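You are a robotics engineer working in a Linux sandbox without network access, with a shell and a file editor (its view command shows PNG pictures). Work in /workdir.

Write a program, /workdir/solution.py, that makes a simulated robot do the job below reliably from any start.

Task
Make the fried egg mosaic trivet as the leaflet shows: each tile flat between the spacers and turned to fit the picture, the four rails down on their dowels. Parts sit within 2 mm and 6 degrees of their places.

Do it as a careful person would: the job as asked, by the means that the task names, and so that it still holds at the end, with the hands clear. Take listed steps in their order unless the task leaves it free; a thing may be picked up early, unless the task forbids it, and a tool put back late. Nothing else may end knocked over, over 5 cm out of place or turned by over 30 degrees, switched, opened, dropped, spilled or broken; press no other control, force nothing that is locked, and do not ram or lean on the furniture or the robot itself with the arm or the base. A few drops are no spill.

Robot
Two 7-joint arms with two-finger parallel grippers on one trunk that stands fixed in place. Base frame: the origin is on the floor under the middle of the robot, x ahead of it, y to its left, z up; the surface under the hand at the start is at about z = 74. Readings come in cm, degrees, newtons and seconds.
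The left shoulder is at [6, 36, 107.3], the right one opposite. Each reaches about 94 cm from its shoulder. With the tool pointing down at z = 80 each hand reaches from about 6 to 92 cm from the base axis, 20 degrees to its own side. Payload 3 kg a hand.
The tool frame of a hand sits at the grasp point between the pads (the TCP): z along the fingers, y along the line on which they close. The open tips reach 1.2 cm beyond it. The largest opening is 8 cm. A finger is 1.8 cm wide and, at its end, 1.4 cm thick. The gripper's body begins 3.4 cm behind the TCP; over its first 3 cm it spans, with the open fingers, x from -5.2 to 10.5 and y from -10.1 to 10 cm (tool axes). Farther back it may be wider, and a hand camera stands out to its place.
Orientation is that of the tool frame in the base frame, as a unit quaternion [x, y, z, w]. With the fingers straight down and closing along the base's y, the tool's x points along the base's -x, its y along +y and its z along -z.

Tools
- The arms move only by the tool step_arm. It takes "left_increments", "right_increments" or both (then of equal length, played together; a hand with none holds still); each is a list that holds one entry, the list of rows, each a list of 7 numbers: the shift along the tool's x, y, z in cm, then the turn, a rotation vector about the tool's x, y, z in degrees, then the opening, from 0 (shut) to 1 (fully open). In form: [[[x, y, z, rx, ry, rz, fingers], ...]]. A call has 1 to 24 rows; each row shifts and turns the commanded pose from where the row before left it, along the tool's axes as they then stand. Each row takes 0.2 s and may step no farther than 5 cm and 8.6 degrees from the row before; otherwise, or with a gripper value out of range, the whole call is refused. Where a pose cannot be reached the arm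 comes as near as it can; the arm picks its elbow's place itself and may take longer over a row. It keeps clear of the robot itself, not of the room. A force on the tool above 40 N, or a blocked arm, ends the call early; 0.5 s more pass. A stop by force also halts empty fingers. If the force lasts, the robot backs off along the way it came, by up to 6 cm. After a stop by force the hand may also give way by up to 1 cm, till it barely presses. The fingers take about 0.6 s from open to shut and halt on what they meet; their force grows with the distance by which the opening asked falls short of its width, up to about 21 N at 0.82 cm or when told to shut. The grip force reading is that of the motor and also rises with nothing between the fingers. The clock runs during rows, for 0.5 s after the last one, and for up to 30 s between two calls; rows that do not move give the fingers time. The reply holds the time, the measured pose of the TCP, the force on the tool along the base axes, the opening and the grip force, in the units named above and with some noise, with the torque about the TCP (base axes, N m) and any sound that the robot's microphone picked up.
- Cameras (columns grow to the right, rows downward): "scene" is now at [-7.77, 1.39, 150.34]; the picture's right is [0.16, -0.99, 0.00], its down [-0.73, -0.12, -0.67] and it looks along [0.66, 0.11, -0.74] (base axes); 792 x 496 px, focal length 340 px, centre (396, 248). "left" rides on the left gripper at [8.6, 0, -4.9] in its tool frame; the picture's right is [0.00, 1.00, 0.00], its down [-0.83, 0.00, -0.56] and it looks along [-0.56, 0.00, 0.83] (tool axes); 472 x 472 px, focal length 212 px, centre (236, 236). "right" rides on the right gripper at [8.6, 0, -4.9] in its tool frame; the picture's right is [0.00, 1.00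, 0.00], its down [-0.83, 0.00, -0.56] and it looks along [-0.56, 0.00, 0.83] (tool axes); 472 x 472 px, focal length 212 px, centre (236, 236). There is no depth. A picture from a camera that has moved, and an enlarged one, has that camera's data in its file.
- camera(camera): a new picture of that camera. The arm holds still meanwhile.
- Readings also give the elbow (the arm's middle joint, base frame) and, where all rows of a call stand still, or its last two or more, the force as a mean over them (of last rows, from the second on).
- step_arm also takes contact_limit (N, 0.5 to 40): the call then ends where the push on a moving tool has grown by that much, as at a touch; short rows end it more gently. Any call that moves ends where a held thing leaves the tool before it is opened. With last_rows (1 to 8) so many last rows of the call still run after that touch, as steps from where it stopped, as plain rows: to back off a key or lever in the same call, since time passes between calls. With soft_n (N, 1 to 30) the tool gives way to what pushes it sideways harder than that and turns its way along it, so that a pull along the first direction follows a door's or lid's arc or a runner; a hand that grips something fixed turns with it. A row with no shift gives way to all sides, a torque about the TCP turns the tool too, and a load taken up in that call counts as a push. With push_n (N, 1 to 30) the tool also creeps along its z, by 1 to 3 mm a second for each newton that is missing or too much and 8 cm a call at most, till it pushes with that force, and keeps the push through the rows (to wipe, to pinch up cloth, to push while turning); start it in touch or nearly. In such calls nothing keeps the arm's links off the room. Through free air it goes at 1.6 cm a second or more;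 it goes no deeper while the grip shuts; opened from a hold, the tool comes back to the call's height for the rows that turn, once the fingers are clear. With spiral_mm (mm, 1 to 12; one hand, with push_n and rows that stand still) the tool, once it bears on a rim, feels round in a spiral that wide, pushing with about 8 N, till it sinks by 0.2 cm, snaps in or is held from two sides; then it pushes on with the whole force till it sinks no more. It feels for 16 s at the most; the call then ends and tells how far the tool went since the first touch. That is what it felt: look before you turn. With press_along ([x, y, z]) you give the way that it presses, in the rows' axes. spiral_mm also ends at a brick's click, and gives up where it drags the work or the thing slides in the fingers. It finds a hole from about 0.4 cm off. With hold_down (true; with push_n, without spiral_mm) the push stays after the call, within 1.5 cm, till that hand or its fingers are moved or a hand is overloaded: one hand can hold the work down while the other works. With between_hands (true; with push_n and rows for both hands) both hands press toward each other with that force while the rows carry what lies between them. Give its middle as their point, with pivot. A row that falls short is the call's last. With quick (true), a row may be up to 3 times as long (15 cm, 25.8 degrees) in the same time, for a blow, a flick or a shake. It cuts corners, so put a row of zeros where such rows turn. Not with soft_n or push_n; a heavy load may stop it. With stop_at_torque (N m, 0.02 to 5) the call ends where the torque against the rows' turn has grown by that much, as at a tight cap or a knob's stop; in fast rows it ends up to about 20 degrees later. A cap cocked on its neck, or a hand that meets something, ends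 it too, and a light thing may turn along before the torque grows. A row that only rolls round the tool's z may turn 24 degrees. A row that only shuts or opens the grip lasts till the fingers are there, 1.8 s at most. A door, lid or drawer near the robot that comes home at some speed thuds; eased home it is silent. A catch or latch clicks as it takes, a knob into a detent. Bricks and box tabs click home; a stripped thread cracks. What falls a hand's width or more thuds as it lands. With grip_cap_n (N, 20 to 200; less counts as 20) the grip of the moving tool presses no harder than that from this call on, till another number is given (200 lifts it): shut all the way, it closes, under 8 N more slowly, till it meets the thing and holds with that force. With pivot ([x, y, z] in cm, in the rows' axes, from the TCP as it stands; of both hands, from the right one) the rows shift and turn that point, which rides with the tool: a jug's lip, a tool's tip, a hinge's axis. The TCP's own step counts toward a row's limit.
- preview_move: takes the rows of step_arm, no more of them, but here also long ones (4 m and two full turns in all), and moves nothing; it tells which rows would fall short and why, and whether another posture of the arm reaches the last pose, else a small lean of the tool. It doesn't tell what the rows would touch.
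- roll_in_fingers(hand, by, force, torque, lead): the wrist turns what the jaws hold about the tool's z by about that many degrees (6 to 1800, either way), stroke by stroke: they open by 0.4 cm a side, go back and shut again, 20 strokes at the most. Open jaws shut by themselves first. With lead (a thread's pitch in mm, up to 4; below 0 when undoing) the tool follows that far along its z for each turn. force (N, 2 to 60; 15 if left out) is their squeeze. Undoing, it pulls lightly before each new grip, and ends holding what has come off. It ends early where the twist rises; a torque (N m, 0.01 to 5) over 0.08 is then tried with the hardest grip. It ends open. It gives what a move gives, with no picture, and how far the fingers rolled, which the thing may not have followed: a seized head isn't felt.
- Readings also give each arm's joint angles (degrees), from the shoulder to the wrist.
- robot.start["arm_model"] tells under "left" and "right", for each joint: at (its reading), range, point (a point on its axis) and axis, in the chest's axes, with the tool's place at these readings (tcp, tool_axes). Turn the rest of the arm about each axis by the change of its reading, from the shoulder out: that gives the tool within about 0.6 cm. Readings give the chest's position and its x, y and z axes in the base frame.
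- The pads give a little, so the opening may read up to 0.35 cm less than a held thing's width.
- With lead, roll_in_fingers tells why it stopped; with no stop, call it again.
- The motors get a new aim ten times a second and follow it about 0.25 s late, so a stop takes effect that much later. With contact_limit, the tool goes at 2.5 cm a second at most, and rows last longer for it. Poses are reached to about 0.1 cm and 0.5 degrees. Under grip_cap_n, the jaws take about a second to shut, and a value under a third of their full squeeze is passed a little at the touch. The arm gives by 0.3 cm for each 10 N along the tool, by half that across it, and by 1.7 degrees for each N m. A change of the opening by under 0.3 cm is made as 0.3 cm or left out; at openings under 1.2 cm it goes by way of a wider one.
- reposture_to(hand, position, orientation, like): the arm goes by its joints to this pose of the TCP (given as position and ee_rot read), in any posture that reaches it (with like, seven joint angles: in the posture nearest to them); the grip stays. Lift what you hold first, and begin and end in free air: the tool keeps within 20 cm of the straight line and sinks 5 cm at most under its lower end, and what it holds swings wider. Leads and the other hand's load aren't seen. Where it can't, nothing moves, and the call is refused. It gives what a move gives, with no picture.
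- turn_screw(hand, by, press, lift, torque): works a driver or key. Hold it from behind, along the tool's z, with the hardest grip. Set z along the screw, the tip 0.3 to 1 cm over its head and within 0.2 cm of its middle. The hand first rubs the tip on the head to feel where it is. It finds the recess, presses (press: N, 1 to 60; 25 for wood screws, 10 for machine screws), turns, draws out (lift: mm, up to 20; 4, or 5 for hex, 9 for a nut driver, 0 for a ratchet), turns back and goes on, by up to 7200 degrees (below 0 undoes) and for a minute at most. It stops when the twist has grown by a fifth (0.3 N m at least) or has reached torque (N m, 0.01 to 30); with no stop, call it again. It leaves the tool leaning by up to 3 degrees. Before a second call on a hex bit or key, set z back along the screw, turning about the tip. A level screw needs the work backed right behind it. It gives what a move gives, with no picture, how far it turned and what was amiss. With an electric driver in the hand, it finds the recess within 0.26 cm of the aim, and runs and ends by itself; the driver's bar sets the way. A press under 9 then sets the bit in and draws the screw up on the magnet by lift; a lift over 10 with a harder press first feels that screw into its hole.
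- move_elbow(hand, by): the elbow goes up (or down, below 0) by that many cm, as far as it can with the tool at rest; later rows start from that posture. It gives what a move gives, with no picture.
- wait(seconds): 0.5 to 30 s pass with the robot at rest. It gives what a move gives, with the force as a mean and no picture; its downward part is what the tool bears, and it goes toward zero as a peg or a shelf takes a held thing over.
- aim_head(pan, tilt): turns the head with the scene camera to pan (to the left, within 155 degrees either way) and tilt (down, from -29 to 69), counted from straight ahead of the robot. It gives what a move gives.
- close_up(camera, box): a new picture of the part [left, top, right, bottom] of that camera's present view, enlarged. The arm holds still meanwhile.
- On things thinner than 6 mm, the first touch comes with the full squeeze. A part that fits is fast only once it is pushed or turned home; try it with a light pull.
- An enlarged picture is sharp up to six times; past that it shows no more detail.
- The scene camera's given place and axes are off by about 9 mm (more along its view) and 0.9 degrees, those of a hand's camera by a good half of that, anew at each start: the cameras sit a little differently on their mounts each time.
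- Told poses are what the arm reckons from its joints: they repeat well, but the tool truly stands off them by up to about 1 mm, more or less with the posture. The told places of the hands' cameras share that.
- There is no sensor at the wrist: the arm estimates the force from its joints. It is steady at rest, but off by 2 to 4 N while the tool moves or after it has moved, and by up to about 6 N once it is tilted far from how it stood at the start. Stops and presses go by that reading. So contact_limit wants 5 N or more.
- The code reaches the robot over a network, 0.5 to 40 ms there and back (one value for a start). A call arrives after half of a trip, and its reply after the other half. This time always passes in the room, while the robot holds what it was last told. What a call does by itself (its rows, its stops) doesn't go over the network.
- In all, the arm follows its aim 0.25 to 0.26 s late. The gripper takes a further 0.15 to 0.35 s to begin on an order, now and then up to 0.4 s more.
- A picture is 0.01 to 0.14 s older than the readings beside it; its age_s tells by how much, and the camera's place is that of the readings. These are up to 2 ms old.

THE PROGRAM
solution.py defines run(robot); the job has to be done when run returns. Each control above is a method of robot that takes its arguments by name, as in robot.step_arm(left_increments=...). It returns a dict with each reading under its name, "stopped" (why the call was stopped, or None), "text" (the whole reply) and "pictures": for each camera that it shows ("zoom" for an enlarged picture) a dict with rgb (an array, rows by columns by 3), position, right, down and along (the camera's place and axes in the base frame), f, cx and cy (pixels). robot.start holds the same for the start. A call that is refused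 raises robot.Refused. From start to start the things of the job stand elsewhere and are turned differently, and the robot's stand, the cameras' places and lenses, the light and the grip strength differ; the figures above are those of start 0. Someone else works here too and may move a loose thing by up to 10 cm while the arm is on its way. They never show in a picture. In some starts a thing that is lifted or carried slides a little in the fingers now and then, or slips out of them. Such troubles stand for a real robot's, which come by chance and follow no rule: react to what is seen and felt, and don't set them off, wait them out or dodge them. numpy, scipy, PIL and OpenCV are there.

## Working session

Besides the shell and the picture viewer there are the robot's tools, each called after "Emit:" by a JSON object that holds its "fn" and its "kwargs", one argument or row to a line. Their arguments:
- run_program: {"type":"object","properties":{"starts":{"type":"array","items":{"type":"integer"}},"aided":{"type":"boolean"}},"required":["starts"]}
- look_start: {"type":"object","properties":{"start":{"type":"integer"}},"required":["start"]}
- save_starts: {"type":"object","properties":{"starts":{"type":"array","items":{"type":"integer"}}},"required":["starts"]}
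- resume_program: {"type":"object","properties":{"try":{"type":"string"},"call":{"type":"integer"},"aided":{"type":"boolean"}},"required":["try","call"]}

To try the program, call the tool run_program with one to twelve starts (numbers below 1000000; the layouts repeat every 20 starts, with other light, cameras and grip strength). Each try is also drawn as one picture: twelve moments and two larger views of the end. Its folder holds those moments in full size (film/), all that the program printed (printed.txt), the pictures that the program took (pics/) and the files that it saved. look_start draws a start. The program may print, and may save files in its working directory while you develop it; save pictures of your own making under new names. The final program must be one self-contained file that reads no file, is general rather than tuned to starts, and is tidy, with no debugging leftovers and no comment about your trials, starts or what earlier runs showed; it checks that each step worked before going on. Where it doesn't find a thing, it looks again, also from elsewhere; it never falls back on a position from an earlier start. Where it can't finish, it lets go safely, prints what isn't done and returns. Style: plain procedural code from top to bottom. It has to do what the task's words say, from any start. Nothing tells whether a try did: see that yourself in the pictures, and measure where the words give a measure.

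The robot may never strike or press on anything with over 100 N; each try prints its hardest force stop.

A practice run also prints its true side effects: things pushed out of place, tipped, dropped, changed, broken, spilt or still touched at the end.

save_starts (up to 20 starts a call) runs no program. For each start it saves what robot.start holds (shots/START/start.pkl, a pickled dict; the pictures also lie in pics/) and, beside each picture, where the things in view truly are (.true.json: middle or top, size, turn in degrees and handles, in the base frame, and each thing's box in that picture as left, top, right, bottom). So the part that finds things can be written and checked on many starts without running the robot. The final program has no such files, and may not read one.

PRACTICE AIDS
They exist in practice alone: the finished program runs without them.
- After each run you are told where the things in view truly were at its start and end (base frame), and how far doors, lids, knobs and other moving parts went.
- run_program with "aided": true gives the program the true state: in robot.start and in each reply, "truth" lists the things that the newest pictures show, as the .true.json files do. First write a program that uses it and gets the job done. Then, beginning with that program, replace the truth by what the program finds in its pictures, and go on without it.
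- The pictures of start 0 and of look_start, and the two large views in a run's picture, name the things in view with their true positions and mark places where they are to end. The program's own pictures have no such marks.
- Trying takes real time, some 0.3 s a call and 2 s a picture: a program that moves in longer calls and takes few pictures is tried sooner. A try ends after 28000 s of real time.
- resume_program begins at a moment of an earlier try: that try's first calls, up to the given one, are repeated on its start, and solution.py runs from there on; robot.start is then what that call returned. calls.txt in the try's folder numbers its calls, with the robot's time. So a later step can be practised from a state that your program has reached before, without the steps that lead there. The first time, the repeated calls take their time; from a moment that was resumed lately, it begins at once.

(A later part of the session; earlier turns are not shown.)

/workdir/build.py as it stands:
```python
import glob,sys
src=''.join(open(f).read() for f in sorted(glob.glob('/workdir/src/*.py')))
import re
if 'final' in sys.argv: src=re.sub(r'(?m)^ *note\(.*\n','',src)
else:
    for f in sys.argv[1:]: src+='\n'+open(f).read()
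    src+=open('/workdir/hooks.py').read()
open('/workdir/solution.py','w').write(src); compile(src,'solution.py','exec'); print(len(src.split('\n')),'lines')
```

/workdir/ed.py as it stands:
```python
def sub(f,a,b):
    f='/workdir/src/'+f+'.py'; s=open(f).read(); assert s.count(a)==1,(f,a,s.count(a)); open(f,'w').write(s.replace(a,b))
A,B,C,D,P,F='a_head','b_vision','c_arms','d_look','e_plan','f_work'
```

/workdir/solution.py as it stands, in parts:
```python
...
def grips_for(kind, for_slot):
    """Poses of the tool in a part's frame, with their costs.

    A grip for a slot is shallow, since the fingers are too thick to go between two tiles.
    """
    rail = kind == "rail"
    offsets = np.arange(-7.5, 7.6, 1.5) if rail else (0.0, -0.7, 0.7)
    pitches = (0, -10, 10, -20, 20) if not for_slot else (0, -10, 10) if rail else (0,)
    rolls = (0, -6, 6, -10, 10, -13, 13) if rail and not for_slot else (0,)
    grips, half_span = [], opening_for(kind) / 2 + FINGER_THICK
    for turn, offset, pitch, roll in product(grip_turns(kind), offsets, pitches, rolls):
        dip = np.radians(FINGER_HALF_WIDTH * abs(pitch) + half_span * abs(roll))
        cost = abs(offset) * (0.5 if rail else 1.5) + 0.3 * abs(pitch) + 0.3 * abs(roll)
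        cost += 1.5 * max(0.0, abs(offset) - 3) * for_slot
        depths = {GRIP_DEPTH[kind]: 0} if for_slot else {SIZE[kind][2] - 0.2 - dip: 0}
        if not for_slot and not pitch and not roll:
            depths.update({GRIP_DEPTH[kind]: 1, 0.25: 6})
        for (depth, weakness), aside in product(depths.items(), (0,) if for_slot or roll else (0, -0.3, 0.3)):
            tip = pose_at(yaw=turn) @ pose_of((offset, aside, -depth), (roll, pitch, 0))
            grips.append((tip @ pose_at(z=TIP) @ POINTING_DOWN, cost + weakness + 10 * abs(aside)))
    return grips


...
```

```bash
cd /workdir && sed -n 1241,1831p solution.py
```

```text
    return np.vstack(points)


def finger_room(tool, opening, points):
    """The least distance from the two fingers of the points that stand above their tips."""
    local = apply(inverse(tool), points)
    local = local[local[:, 2] < TIP + 0.1]
    local[:, 1] = np.abs(local[:, 1]) - (opening + FINGER_THICK) / 2
    return outside_by(local, np.array([FINGER_HALF_WIDTH, FINGER_THICK / 2])).min(initial=9.0)


def crowding(tool, kind, points):
    room = finger_room(tool, opening_for(kind), points)
    if room < 0.25 or tip_height(tool, opening_for(kind)) < MAT_Z + 0.1:
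        return np.inf
    return 4 * ramp(room, 0.8, 0.25)


def pick_costs(job, hand, part, grips, move=np.eye(4)):
    """For each grip, what it costs to take the part with it, if need be after a move."""
    pose, points = move @ part["pose"], obstacles(job, part)
    points = points[np.linalg.norm(points - pose[:3, 3], axis=1) < SIZE[part["kind"]][0] / 2 + 6]
    costs = np.array([cost + strain(job, hand, pose @ grip) for grip, cost in grips])
    for n in np.flatnonzero(np.isfinite(costs)):
        costs[n] += crowding(pose @ grips[n][0], part["kind"], points)
    return costs + 0.03 * apart(pose, tool_pose(job, hand))


def slot_costs(job, hand, slot, local, grips):
    """For each grip, what it costs to set a part down at this pose on the base with it."""
    dowels = dowel_points(job["base"])
    others = [top_points(other["kind"], job["base"] @ other["local"]) for other in filled_slots(job)]
    costs = []
    for grip, _ in grips:
        tool, width = job["base"] @ local @ grip, SIZE[slot["kind"]][1]
        on_dowel = slot["kind"] != "rail" and finger_room(tool, width + 0.3, dowels) < 0.2
        on_tile = bool(others) and finger_room(tool, width + 0.1, np.vstack(others)) < 0
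        costs.append(strain(job, hand, tool) + 8 * on_dowel + 1.5 * on_tile)
    return np.array(costs)


def ways_in(slot):
    """The poses on the base in which a part fills the slot; a rail fits either way round."""
    return [slot["local"] @ pose_at(yaw=turn) for turn in ((0, 180) if slot["kind"] == "rail" else (0,))]


def cheapest_reachable(job, plans):
    for plan in sorted(plans, key=lambda plan: plan["cost"])[:12]:
        pick, put = plan["part"]["pose"] @ plan["grip"], plan["goal"] @ plan["grip"]
        make_way_for(job, plan["hand"])
        if is_reachable(job, plan["hand"], [raised(pick, LOOK_HEIGHT), pick, raised(put, 2), put]):
            return plan
    return None


def plan_direct(job, parts, slots):
    """The best way to bring a loose part into one of the slots with one grip, or None."""
    kind = slots[0]["kind"]
    grips, plans = grips_for(kind, True), []
    for hand in HANDS:
        takes = [(part, pick_costs(job, hand, part, grips)) for part in parts]
        puts = [(slot, local, slot_costs(job, hand, slot, local, grips))
                for slot in slots for local in ways_in(slot)]
        for (part, taking), (slot, local, putting) in product(takes, puts):
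            costs = taking + putting
            plans += [{"hand": hand, "part": part, "grip": grips[n][0], "slot": slot, "local": local,
                       "goal": job["base"] @ local, "cost": costs[n]}
                      for n in np.argsort(costs)[:2] if np.isfinite(costs[n])]
    return cheapest_reachable(job, plans)


def overhang(job, kind, pose):
    """How far a part reaches beyond the mat or into a margin before the leaflet."""
    points = top_points(kind, pose)
    return max(0.0, outside_by(apply(inverse(job["mat"]), points), MAT_HALF).max(),
               1.5 - leaflet_room(job, points * (1, 1, 0) + (0, 0, MAT_Z)))


def free_places(job, kind, but=None):
    """Poses on the mat beside the base with room for a part and the fingers."""
    points = obstacles(job, but)
    places, asides = [], (-26, -21, -16, -8, 0, 8, 16, 21, 26)
    for x, y, yaw in product(range(-14, 3, 4), asides, range(0, 360, 45)):
        pose = job["base"] @ pose_at(x, y, MAT_Z + SIZE[kind][2], yaw)
        half = SIZE[kind][:2] / 2 + ((1.5, 3.0) if kind == "rail" else (2.4, 2.4))
        if not overhang(job, kind, pose) and outside_by(apply(inverse(pose), points), half).min() > 0:
            places.append(pose)
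    return places


def plan_relay(job, parts, slots):
    """The best way to bring a loose part to a place from which a hand can fit it, or None."""
    kind = slots[0]["kind"]
    firm, shallow = grips_for(kind, False), grips_for(kind, True)
    puts = {hand: np.min([slot_costs(job, hand, slot, local, shallow)
                          for slot in slots for local in ways_in(slot)], 0) for hand in HANDS}
    onward = []
    for place in free_places(job, kind):
        costs = [cost + put + strain(job, hand, place @ grip) for hand in HANDS
                 for (grip, cost), put in zip(shallow, puts[hand]) if np.isfinite(put)]
        onward.append((min(costs, default=np.inf) + 0.05 * apart(place, job["base"]), place))
    onward = sorted((entry for entry in onward if np.isfinite(entry[0])), key=lambda entry: entry[0])
    plans = []
    for hand, part in product(HANDS, parts):
        takes = pick_costs(job, hand, part, firm)
        for n in [n for n in np.argsort(takes)[:6] if np.isfinite(takes[n])]:
            costs = [takes[n] + later + strain(job, hand, place @ firm[n][0])
                     + 0.05 * apart(place, part["pose"]) for later, place in onward]
            if np.isfinite(min(costs, default=np.inf)):
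                plans.append({"hand": hand, "part": part, "grip": firm[n][0], "slot": None,
                              "goal": onward[np.argmin(costs)][1], "cost": min(costs)})
    return cheapest_reachable(job, plans)


def upright_grips(part):
    """Grips with an upright tool across the more level axis of a leaning part, with their costs."""
    kind, grips = part["kind"], []
    offsets = np.arange(-7.5, 7.6, 1.5) if kind == "rail" else (0.0, -0.7, 0.7, -1.3, 1.3)
    for turn, offset, depth in product(grip_turns(kind), offsets, (0.6, 0.3, 0.0)):
        frame = part["pose"] @ pose_at(yaw=turn)
        across = frame[:3, 1]
        middle = apply(frame, (offset, 0, -SIZE[kind][2] / 2))
        tool = upright(middle + (0, 0, TIP - depth), np.degrees(np.arctan2(-across[0], across[1])))
        faces_away = tool[:3, 0] @ frame[:3, 2] < 0
        if abs(across[2]) < 0.55:
            cost = 5 * abs(offset) / SIZE[kind][0] + 10 * abs(across[2]) - 3 * depth + 3 * faces_away
            grips.append((inverse(part["pose"]) @ tool, cost))
    return grips


def plan_rescue(job, parts):
    """The best way to lift a leaning part as it leans and let it tip flat on the mat, or None."""
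    plans = []
    for hand, part in product(HANDS, [part for part in parts if not lies_on_mat(part)]):
        kind, grips = part["kind"], upright_grips(part)
        lean = inverse(levelled(part["pose"], part["pose"][2, 3])) @ part["pose"]
        lean = raised(lean, -SIZE[kind][2] - top_points(kind, underside(kind, lean))[:, 2].min())
        takes, places = pick_costs(job, hand, part, grips), free_places(job, kind, part)
        for n in [n for n in np.argsort(takes)[:3] if np.isfinite(takes[n])]:
            for place in places:
                turn = abs(wrap(yaw_of(place) - yaw_of(part["pose"])))
                cost = (takes[n] + strain(job, hand, place @ lean @ grips[n][0])
                        + 0.1 * apart(place, part["pose"]) + 0.01 * turn)
                if np.isfinite(cost):
                    plans.append({"hand": hand, "part": part, "grip": grips[n][0], "slot": None,
                                  "goal": place @ lean, "cost": cost})
    return cheapest_reachable(job, plans)


def best_touch(job, hand, poses):
    """The cost and the tool's pose, in a part's frame, for touching its middle at all these poses."""
    here = stance_of(hand, tool_pose(job, hand))[5]
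    touches = []
    for yaw, pitch in product(range(0, 360, 90), (0, -10, 10, -20, 20)):
        touch = pose_at(yaw=yaw) @ pose_of((0, 0, 0), (0, pitch, 0)) @ pose_at(z=TIP) @ POINTING_DOWN
        lowest_edge = apply(touch, (-FINGER_HALF_WIDTH * np.sign(pitch), 0, TIP))
        touch = pose_at(*-lowest_edge) @ touch
        turn = abs(stance_of(hand, poses[0] @ touch)[5] - here)
        cost = max(strain(job, hand, pose @ touch) for pose in poses)
        touches.append((cost + 0.6 * abs(pitch) + 0.03 * turn, touch))
    return min(touches, key=lambda entry: entry[0])


def slides_for(job, part):
    """The level poses to which a part can be slid without meeting anything.

    A rail goes mostly lengthwise, since it would tip over sideways.
    """
    kind, start = part["kind"], levelled(part["pose"], part["pose"][2, 3])
    points = obstacles(job, part)
    points = apply(inverse(start), points[points[:, 2] > start[2, 3] - SIZE[kind][2] + 0.4])

    def clearance(way):
        return outside_by(points - way, SIZE[kind][:2] / 2).min(initial=9.0)

    goals = []
    headings = (0, 30, 150, 180, 210, 330) if kind == "rail" else range(0, 360, 45)
    for heading, length in product(headings, (1.5, 3, 5, 8, 12)):
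        way = apply(pose_at(yaw=heading), (length, 0, 0))
        goal, tightest = start @ pose_at(*way), min(clearance(way * n / 12) for n in range(13))
        stays_on_mat = overhang(job, kind, goal) < overhang(job, kind, start) + 0.5
        if stays_on_mat and tightest > min(clearance(0), 0.5) - 0.1:
            goals.append(goal)
    return goals


def plan_clearing(job, parts):
    """The best way to slide a part that cannot be gripped to where it can, or None.

    A rail is drawn by its front half. A tile is pressed behind its middle, lest it tip up.
    """
    plans = []
    for part in parts:
        kind, start = part["kind"], levelled(part["pose"], part["pose"][2, 3])
        grips = [(grip, cost) for grip, cost in grips_for(kind, False) if cost < 7]
        for goal in slides_for(job, part):
            move = goal @ inverse(start)
            later = min(pick_costs(job, hand, part, grips, move).min() for hand in HANDS)
            heading = (inverse(start) @ goal)[:2, 3] / apart(start, goal)
            front = (np.sign(heading[0]), 0) if kind == "rail" else heading
            for hand, lead in product(HANDS, (0, 4, 7.5) if kind == "rail" else (-0.5,)):
                way = [pose @ pose_at(*np.multiply(lead, front)) for pose in (start, goal)]
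                cost = (best_touch(job, hand, way)[0] + 0.3 * (apart(start, goal) + lead)
                        + setbacks_at(job, hand, goal) + later)
                if np.isfinite(cost):
                    plans.append({"hand": hand, "part": part, "way": way, "goal": goal, "cost": cost})
    return min(plans, key=lambda plan: plan["cost"], default=None)


def plan_roll(job, part):
    """The best way to roll a rail off its side, with the fingers on the front of its top, or None."""
    start = levelled(part["pose"], part["pose"][2, 3])
    points = obstacles(job, part)
    points = points[points[:, 2] > start[2, 3] - RAIL[2] + 0.3]
    plans = []
    for hand, side in product(HANDS, (-1, 1)):
        way = [start @ pose_at(y=side * distance) for distance in ROLL_WAY]
        room = outside_by(apply(inverse(way[1]), points), RAIL[:2] / 2).min(initial=9.0)
        cost = best_touch(job, hand, way)[0] + 8 * ramp(room, 3, -1) + setbacks_at(job, hand, way[1])
        if np.isfinite(cost):
            plans.append({"hand": hand, "part": part, "way": way, "goal": way[1], "cost": cost})
    return min(plans, key=lambda plan: plan["cost"], default=None)


def plan_next(job, slots):
    """What to do next to fill one of these slots, or None; strays come first."""
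    parts = [part for part in job["loose"] if part["kind"] == slots[0]["kind"]]
    parts = [part for part in parts if not lies_on_mat(part)] or parts
    if parts and parts[0].get("on_side"):
        return plan_roll(job, parts[0])
    direct = plan_direct(job, parts, slots)
    if direct and direct["cost"] < EASY_COST:
        return direct
    relay = plan_relay(job, parts, slots)
    if direct and (not relay or direct["cost"] < relay["cost"] + RELAY_COST):
        return direct
    return relay or plan_rescue(job, parts) or plan_clearing(job, parts)

# ---------------------------------------------------------------- taking and setting down

def is_holding(job, hand, kind):
    return job[hand]["opening"] == 0 and abs(job["now"][f"{hand}_width"] - SIZE[kind][1] + 0.1) < 0.35


def underside(kind, pose):
    return pose @ pose_at(z=-SIZE[kind][2])


def sight_part(job, hand, part):
    """Look at a part from just above its grip; the part as it lies now, or None if it is gone."""
    kind, view = part["kind"], look(job, hand)
    update_loose_parts(job, view, part["pose"][:2, 3], 9)
    now = next((other for other in job["loose"] if other["kind"] == kind
                and same_pose(kind, other["pose"], part["pose"], 1.5, 15)), None)
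    if now is not None and not lies_on_mat(now):
        close = look_closely(job, hand, view, top_points(kind, now["pose"]))
        now.update(fit_freely(now["views"][-2:] + [close], kind, now["pose"]))
        if now["score"] < 0.35:
            job["loose"] = [other for other in job["loose"] if other is not now]
            return None
    return now


def take(job, plan):
    """Grip the planned part where it lies now; tell whether the hand holds it."""
    hand, kind, planned = plan["hand"], plan["part"]["kind"], plan["part"]["pose"]
    job[hand]["opening"] = opening_for(kind)
    if not travel(job, hand, raised(planned @ plan["grip"], LOOK_HEIGHT)):
        return False
    part = sight_part(job, hand, plan["part"])
    if part is None:
        return False
    pose = laid_flat(kind, part["pose"]) if lies_on_mat(part) else part["pose"]
    half_turns = round(wrap(yaw_of(planned) - yaw_of(pose)) / 180)
    tool = pose @ pose_at(yaw=180 * half_turns) @ plan["grip"]
    if finger_room(raised(tool, 0.2), opening_for(kind), obstacles(job, part)) < 0.1:
        return False
    if not (shift(job, hand, tool @ pose_at(z=-2.0))
            and shift(job, hand, tool, 0.3, contact_limit=2 * TOUCH_N)):
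        return False
    set_fingers(job, hand, SIZE[kind][1] + 0.3)
    set_fingers(job, hand, 0.0)
    if not is_holding(job, hand, kind):
        set_fingers(job, hand, opening_for(kind) + 1)
        return False
    job["loose"] = [other for other in job["loose"] if other is not part]
    return True


def carry(job, plan):
    """Lift the held part and bring it over its goal; tell whether it got there."""
    hand, kind = plan["hand"], plan["part"]["kind"]
    load = top_points(kind, underside(kind, inverse(plan["grip"])))

    def lifted(tool):
        return raised(tool, max(CARRY_Z - apply(tool, load)[:, 2].min(), 0.5))

    return (shift(job, hand, lifted(tool_pose(job, hand)), 1.0)
            and travel(job, hand, lifted(plan["goal"] @ plan["grip"]), load, 2.5)
            and is_holding(job, hand, kind))


def sight_held(job, plan):
    """The poses of the held part and of the base from one place, each None if not made out."""
    hand, kind = plan["hand"], plan["part"]["kind"]
    tool, view = tool_pose(job, hand), look(job, hand)
    points = top_points(kind, tool @ inverse(plan["grip"]))
    close = view if kind == "rail" else look_closely(job, hand, view, points)
    held, share = fit_held(close, kind, tool, plan["grip"])
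    base = track_base(job, without(view, kind, held))
    return held if share > 0.6 and face_match(close, kind, held) > 0.3 else None, base


def let_go(job, hand, kind):
    shift(job, hand, raised(tool_pose(job, hand), 0.08))
    set_fingers(job, hand, SIZE[kind][1] + 0.7)
    rise_to(job, hand, tool_pose(job, hand)[2, 3] + LOOK_HEIGHT)


def set_aside(job, plan):
    """Set the held part down on the mat at the plan's goal; tell whether it got there."""
    hand, kind = plan["hand"], plan["part"]["kind"]
    tool = plan["goal"] @ plan["grip"]
    if shift(job, hand, raised(tool, 0.8), 0.4, contact_limit=2 * TOUCH_N):
        shift(job, hand, raised(tool, -0.6), 0.1, contact_limit=TOUCH_N)
    if not is_holding(job, hand, kind):
        return False
    let_go(job, hand, kind)
    job["loose"].append({"kind": kind, "pose": laid_flat(kind, plan["goal"])})
    return True


def put_back(job, plan):
    """Lay a held part that cannot go on down again where it came from, or else on a free place."""
    hand, part = plan["hand"], plan["part"]
    places = [part["pose"]] if lies_on_mat(part) else []
    tool = tool_pose(job, hand)
    places += sorted(free_places(job, part["kind"]), key=lambda place: apart(place, tool))
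    places = [place for place in places if np.isfinite(strain(job, hand, place @ plan["grip"]))]
    plan["goal"] = places[0] if places else part["pose"]
    carry(job, plan)
    return is_holding(job, hand, part["kind"]) and set_aside(job, plan)


# ---------------------------------------------------------------- fitting parts into their slots

def lower_into_slot(job, plan, seated):
    """Lower the tool toward the pose at which its part is home; tell whether the part has entered."""
    hand, kind, depth = plan["hand"], plan["part"]["kind"], TIP - plan["grip"][2, 3]

    def height():
        return tool_pose(job, hand)[2, 3] - seated[2, 3]

    if shift(job, hand, raised(seated, 1.4), 1.0, contact_limit=2 * TOUCH_N):
        shift(job, hand, raised(seated, -0.3), 0.1, contact_limit=TOUCH_N)
    if kind != "rail":
        return height() < max(0.6, depth + 0.35)
    if 0.85 < height() < RAIL[2] + 0.2 and depth < 1.0 and is_holding(job, hand, kind):
        steer(job, hand, [tool_pose(job, hand)] * 2, push_n=PRESS_N[0], spiral_mm=3)
    return height() < 0.85


def insert(job, plan):
    """Line the held part up with its slot by sight and let it go there; tell whether it entered."""
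    hand, kind = plan["hand"], plan["part"]["kind"]
    level_enough, tries = 1.2 if kind == "rail" else 2.5, 0
    for _ in range(5):
        held, base = sight_held(job, plan)
        if held is None or base is None:
            return False
        tool = tool_pose(job, hand)
        plan["grip"] = inverse(held) @ tool
        seat, bottom = underside(kind, base @ plan["local"]), underside(kind, held)
        slant = tilt_of(held) if kind != "rail" else abs(np.degrees(held[2, 0]))
        if slant < level_enough:
            bottom = levelled(bottom, bottom[2, 3])
        seated = levelled(seat, seat[2, 3]) @ inverse(bottom) @ tool
        if apart(seat, bottom) < 0.5 and slant < level_enough:
            if lower_into_slot(job, plan, seated) and is_holding(job, hand, kind):
                let_go(job, hand, kind)
                return True
            tries += 1
            shift(job, hand, raised(tool_pose(job, hand), 0.4), 0.2)
            rise_to(job, hand, seated[2, 3] + CARRY_Z)
            if tries == 2 or not is_holding(job, hand, kind):
                return False
        if not shift(job, hand, raised(seated, CARRY_Z), 1.0):
            return False
    return False


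def hover_over(job, hand, pose):
    """Bring the open hand over a part on the base to look at it."""
    cost, touch = best_touch(job, hand, [pose])
    rise_to(job, hand, LOOK_HEIGHT + 1)
    job[hand]["opening"] = FULL_OPENING / 2
    return np.isfinite(cost) and travel(job, hand, raised(pose @ touch, LOOK_HEIGHT - 0.5))


def touch_part(job, hand, poses, force):
    """Set shut fingers on the middle of a part at the first pose; tell whether they bear on it."""
    cost, touch = best_touch(job, hand, poses)
    tool = poses[0] @ touch
    job[hand]["opening"] = 0.0
    if not np.isfinite(cost) or not travel(job, hand, raised(tool, 4.0)):
        return False
    return not (shift(job, hand, raised(tool, 1.0), 0.5, contact_limit=force)
                and shift(job, hand, raised(tool, -0.7), 0.1, contact_limit=force))


def slide_part(job, hand, start, goal):
    """Press shut fingers on a part and slide it from one level pose to another."""
    if touch_part(job, hand, [start, goal], TOUCH_N):
        tool = tool_pose(job, hand)
        end = goal @ inverse(start) @ tool
        way = line(hand, tool, end, max(0.08, apart(start, goal) / 19), 1.5)[:20]
        steer(job, hand, way + [end] * 4, push_n=TOUCH_N + 1)
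    rise_to(job, hand, LOOK_HEIGHT + 1)


def sight_slot(job, hand, slot):
    """The pose of the part at a slot, in the slot's frame, or None if none is made out."""
    view = look(job, hand)
    base = locate_base(job, view)
    if base is None:
        return None
    kind, seat = slot["kind"], base @ slot["local"]
    close = view if kind == "rail" else look_closely(job, hand, view, top_points(kind, seat))
    pose, share = fit_part([close], kind, seat, (0.4, 0.4, 0.3, 5, 5, 5), (0.5, 0.3, 0.2, 0.12, 0.08))
    return inverse(seat) @ pose if share > 0.5 and face_match(close, kind, pose) > 0.4 else None


def is_within(offset, distance, turn, tilt):
    return apart(offset, np.eye(4)) < distance and abs(yaw_of(offset)) < turn and tilt_of(offset) < tilt


def press_home(job, hand, slot):
    """Press a rail down on its dowels; tell whether the fingers feel it lie on the plate."""
    def height_under_press(along, force):
        touched = touch_part(job, hand, [job["base"] @ slot["local"] @ pose_at(along)], force)
        height = tip_height(tool_pose(job, hand), 0.0) - RAIL[2]
        rise_to(job, hand, LOOK_HEIGHT + 1)
        return height if touched else np.inf

    if height_under_press(0, PRESS_N[0]) < 0.15:
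        return True
    for along in (-DOWEL_APART / 2, DOWEL_APART / 2):
        height_under_press(along, PRESS_N[1])
    return height_under_press(0, PRESS_N[0]) < 0.25


def settle(job, hand, slot):
    """Check that a part sits in its slot, and help it in if it nearly does."""
    for _ in range(4):
        offset = sight_slot(job, hand, slot)
        if offset is None:
            return False
        if slot["kind"] == "rail":
            return is_within(offset, 0.4, 1.5, 10) and press_home(job, hand, slot)
        if is_within(offset, 0.2, 4, 2.5) and offset[2, 3] < 0.22:
            return True
        if not is_within(offset, 1.0, 20, 18):
            return False
        seat = job["base"] @ slot["local"]
        top = (seat @ offset)[2, 3]
        slide_part(job, hand, levelled(seat @ offset, top), levelled(seat, top))
        hover_over(job, hand, seat)
    return False


# ---------------------------------------------------------------- the job

def deliver(job, plan):
    """Bring the held part to its goal; tell whether it lies there."""
    if not carry(job, plan):
        return False
    if plan["slot"] is None:
        return set_aside(job, plan)
    plan["slot"]["filled"] = insert(job, plan) and settle(job, plan["hand"], plan["slot"])
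    return plan["slot"]["filled"]


def recover(job, plan, slots):
    """After a failed delivery: lay the part down if it is still held, else find where it fell."""
    hand, kind = plan["hand"], plan["part"]["kind"]
    if is_holding(job, hand, kind):
        job[hand]["setbacks"].append(plan["goal"] @ plan["grip"])
        if put_back(job, plan):
            look_down_on(job, hand, job["base"][:2, 3], 18.0)
            return
    part = find_stray(job, hand, kind, (tool_pose(job, hand) @ inverse(plan["grip"]))[:2, 3])
    for slot in slots:
        if part is None:
            likely = slot is plan["slot"]
        else:
            on_base = inverse(job["base"]) @ part["pose"]
            likely = any(is_within(inverse(local) @ on_base, 0.7, 12, 18) for local in ways_in(slot))
        if likely and hover_over(job, hand, job["base"] @ slot["local"]) and settle(job, hand, slot):
            slot["filled"] = True
            job["loose"] = [other for other in job["loose"] if other is not part]


def look_again_for(job, hand, kind, pose):
    """Strike the part at this pose off the list and find out afresh how it lies."""
    job["loose"] = [part for part in job["loose"]
                    if part["kind"] != kind or apart(part["pose"], pose) > 1.4]
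    if missing_parts(job, kind) > 0:
        find_stray(job, hand, kind, pose[:2, 3])


def clear_part(job, plan):
    """Slide a part out from where the fingers have no room beside it."""
    hand, part, goal = plan["hand"], plan["part"], plan["goal"]
    make_way_for(job, hand)
    slide_part(job, hand, *plan["way"])
    job[hand]["setbacks"].append(goal)
    part["pose"] = goal
    look_again_for(job, hand, part["kind"], goal)


def do_step(job, step):
    """Fill the slots of one step of the leaflet; tell whether all are filled."""
    kind, search_turns = step[0]["kind"], [-40, 30, -80]
    for _ in range(3 * len(step) + 10):
        slots = [slot for slot in step if not slot["filled"]]
        if not slots:
            return True
        plan = plan_next(job, slots)
        if plan is None:
            if not search_turns:
                return False
            search_mat(job, kind, search_turns.pop(0))
        elif "way" in plan:
            clear_part(job, plan)
        elif not take(job, plan):
            job[plan["hand"]]["setbacks"].append(plan["part"]["pose"] @ plan["grip"])
            look_again_for(job, plan["hand"], kind, plan["part"]["pose"])
        elif not deliver(job, plan):
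            recover(job, plan, slots)
    return False


def review(job):
    """Look over the whole base, and more closely at each filled slot that does not look right."""
    hand = min(HANDS, key=lambda hand: apart(tool_pose(job, hand), job["base"]))
    view, base = look_down_on(job, hand, job["base"][:2, 3], 14.0)
    for slot in filled_slots(job) if base is not None else ():
        seat = base @ slot["local"]
        pose, share = fit_part([view], slot["kind"], seat, (0.2, 0.2, 0.05, 1, 1, 3), (0.3, 0.2, 0.12))
        face = face_match(view, slot["kind"], pose)
        if share < 0.4 or face < 0.4 or not is_within(inverse(seat) @ pose, 0.3, 5, 6):
            if hover_over(job, hand, seat):
                slot["filled"] = settle(job, hand, slot)


def build_trivet(job):
    """Do the leaflet's steps in their order, going back to one that has come undone."""
    for _ in range(2 * len(job["steps"])):
        unfinished = [step for step in job["steps"] if not all(slot["filled"] for slot in step)]
        if not unfinished or not do_step(job, unfinished[0]):
            return
        review(job)


def clear_hand(job, hand):
    """Lower whatever the hand still holds until it rests, let it go, and take the hand away."""
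    tool, width = tool_pose(job, hand), job["now"][f"{hand}_width"]
    if job[hand]["opening"] == 0 and width > 0.5:
        shift(job, hand, raised(tool, MAT_Z + TIP - tool[2, 3]), 0.2, contact_limit=TOUCH_N)
        set_fingers(job, hand, width + 2 * FINGER_GAP)
    park(job, hand)


def run(robot):
    job = {"robot": robot, "now": robot.start, "steps": leaflet_steps(), "loose": [],
           "leaflet": pose_at(110, 0, TABLE_Z)}
    for hand in HANDS:
        job[hand] = {"plate_z": PLATE_Z_GUESS, "mount": np.eye(4), "tint": (1.0, 1.0, 1.0),
                     "opening": FULL_OPENING, "setbacks": []}
    try:
        if get_ready(job):
            build_trivet(job)
        else:
            print("The trivet's base could not be made out.")
    except robot.Refused as refusal:
        print(f"The robot refused a call: {refusal}")
    for hand in HANDS:
        clear_hand(job, hand)
    missing = [slot["name"] for slot in empty_slots(job)]
    print(f"Not in place: {', '.join(missing)}." if missing else "The trivet is finished.")
```

```bash
cd /workdir && cp -r src tmp/src_027 && python - <<'E'
from ed import *
sub(P, '''        for (depth, weakness), aside in product(depths.items(), (0,) if for_slot or roll else (0, -0.3, 0.3)):
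''','''        asides = (0,) if for_slot or roll else (0, -0.3, 0.3)
        for (depth, weakness), aside in product(depths.items(), asides):
''')
import re
s=open('build.py').read()
s=s.replace("if 'final' in sys.argv: src=re.sub(r'(?m)^ *note\\(.*\\n','',src)","src=re.sub(r'\\n+(# -{20,})',r'\\n\\n\\n\\1',src)\nif 'final' in sys.argv: src=re.sub(r'(?m)^ *note\\(.*\\n','',src)")
open('build.py','w').write(s)
E
cat build.py; python build.py final; awk 'length>106' solution.py; grep -n -B3 '^# -----' solution.py | grep -c '^[0-9]*-$'; grep -c '^# -----' solution.py; grep -nE 'open\(|note\(|pickle|truth|print\(|import ' solution.py; python -m pyflakes solution.py 2>&1 | head; ls runs | tail -3; d=$(ls -d runs/027_start48); ls $d; grep -n -i 'left the' $d/calls.txt | head -3; head -5 $d/calls.txt | cut -c1-200
```

```text
import glob,sys
src=''.join(open(f).read() for f in sorted(glob.glob('/workdir/src/*.py')))
import re
src=re.sub(r'\n+(# -{20,})',r'\n\n\n\1',src)
if 'final' in sys.argv: src=re.sub(r'(?m)^ *note\(.*\n','',src)
else:
    for f in sys.argv[1:]: src+='\n'+open(f).read()
    src+=open('/workdir/hooks.py').read()
open('/workdir/solution.py','w').write(src); compile(src,'solution.py','exec'); print(len(src.split('\n')),'lines')
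1835 lines
26
13
7:from itertools import product
9:import cv2
10:import numpy as np
11:from scipy.ndimage import gaussian_filter1d, maximum_filter
12:from scipy.optimize import least_squares
13:from scipy.spatial.transform import Rotation
1828:            print("The trivet's base could not be made out.")
1830:        print(f"The robot refused a call: {refusal}")
1834:    print(f"Not in place: {', '.join(missing)}." if missing else "The trivet is finished.")
python3.13: No module named pyflakes
027_start52
027_start54
027_start55
calls.txt
dbg.pkl
film
film.png
joints.txt
log.txt
pics
printed.txt
solution.py
1 1.9 s step_arm
2 3.2 s reposture_to
3 4.1 s step_arm
4 4.2 s camera
5 6.1 s step_arm
```

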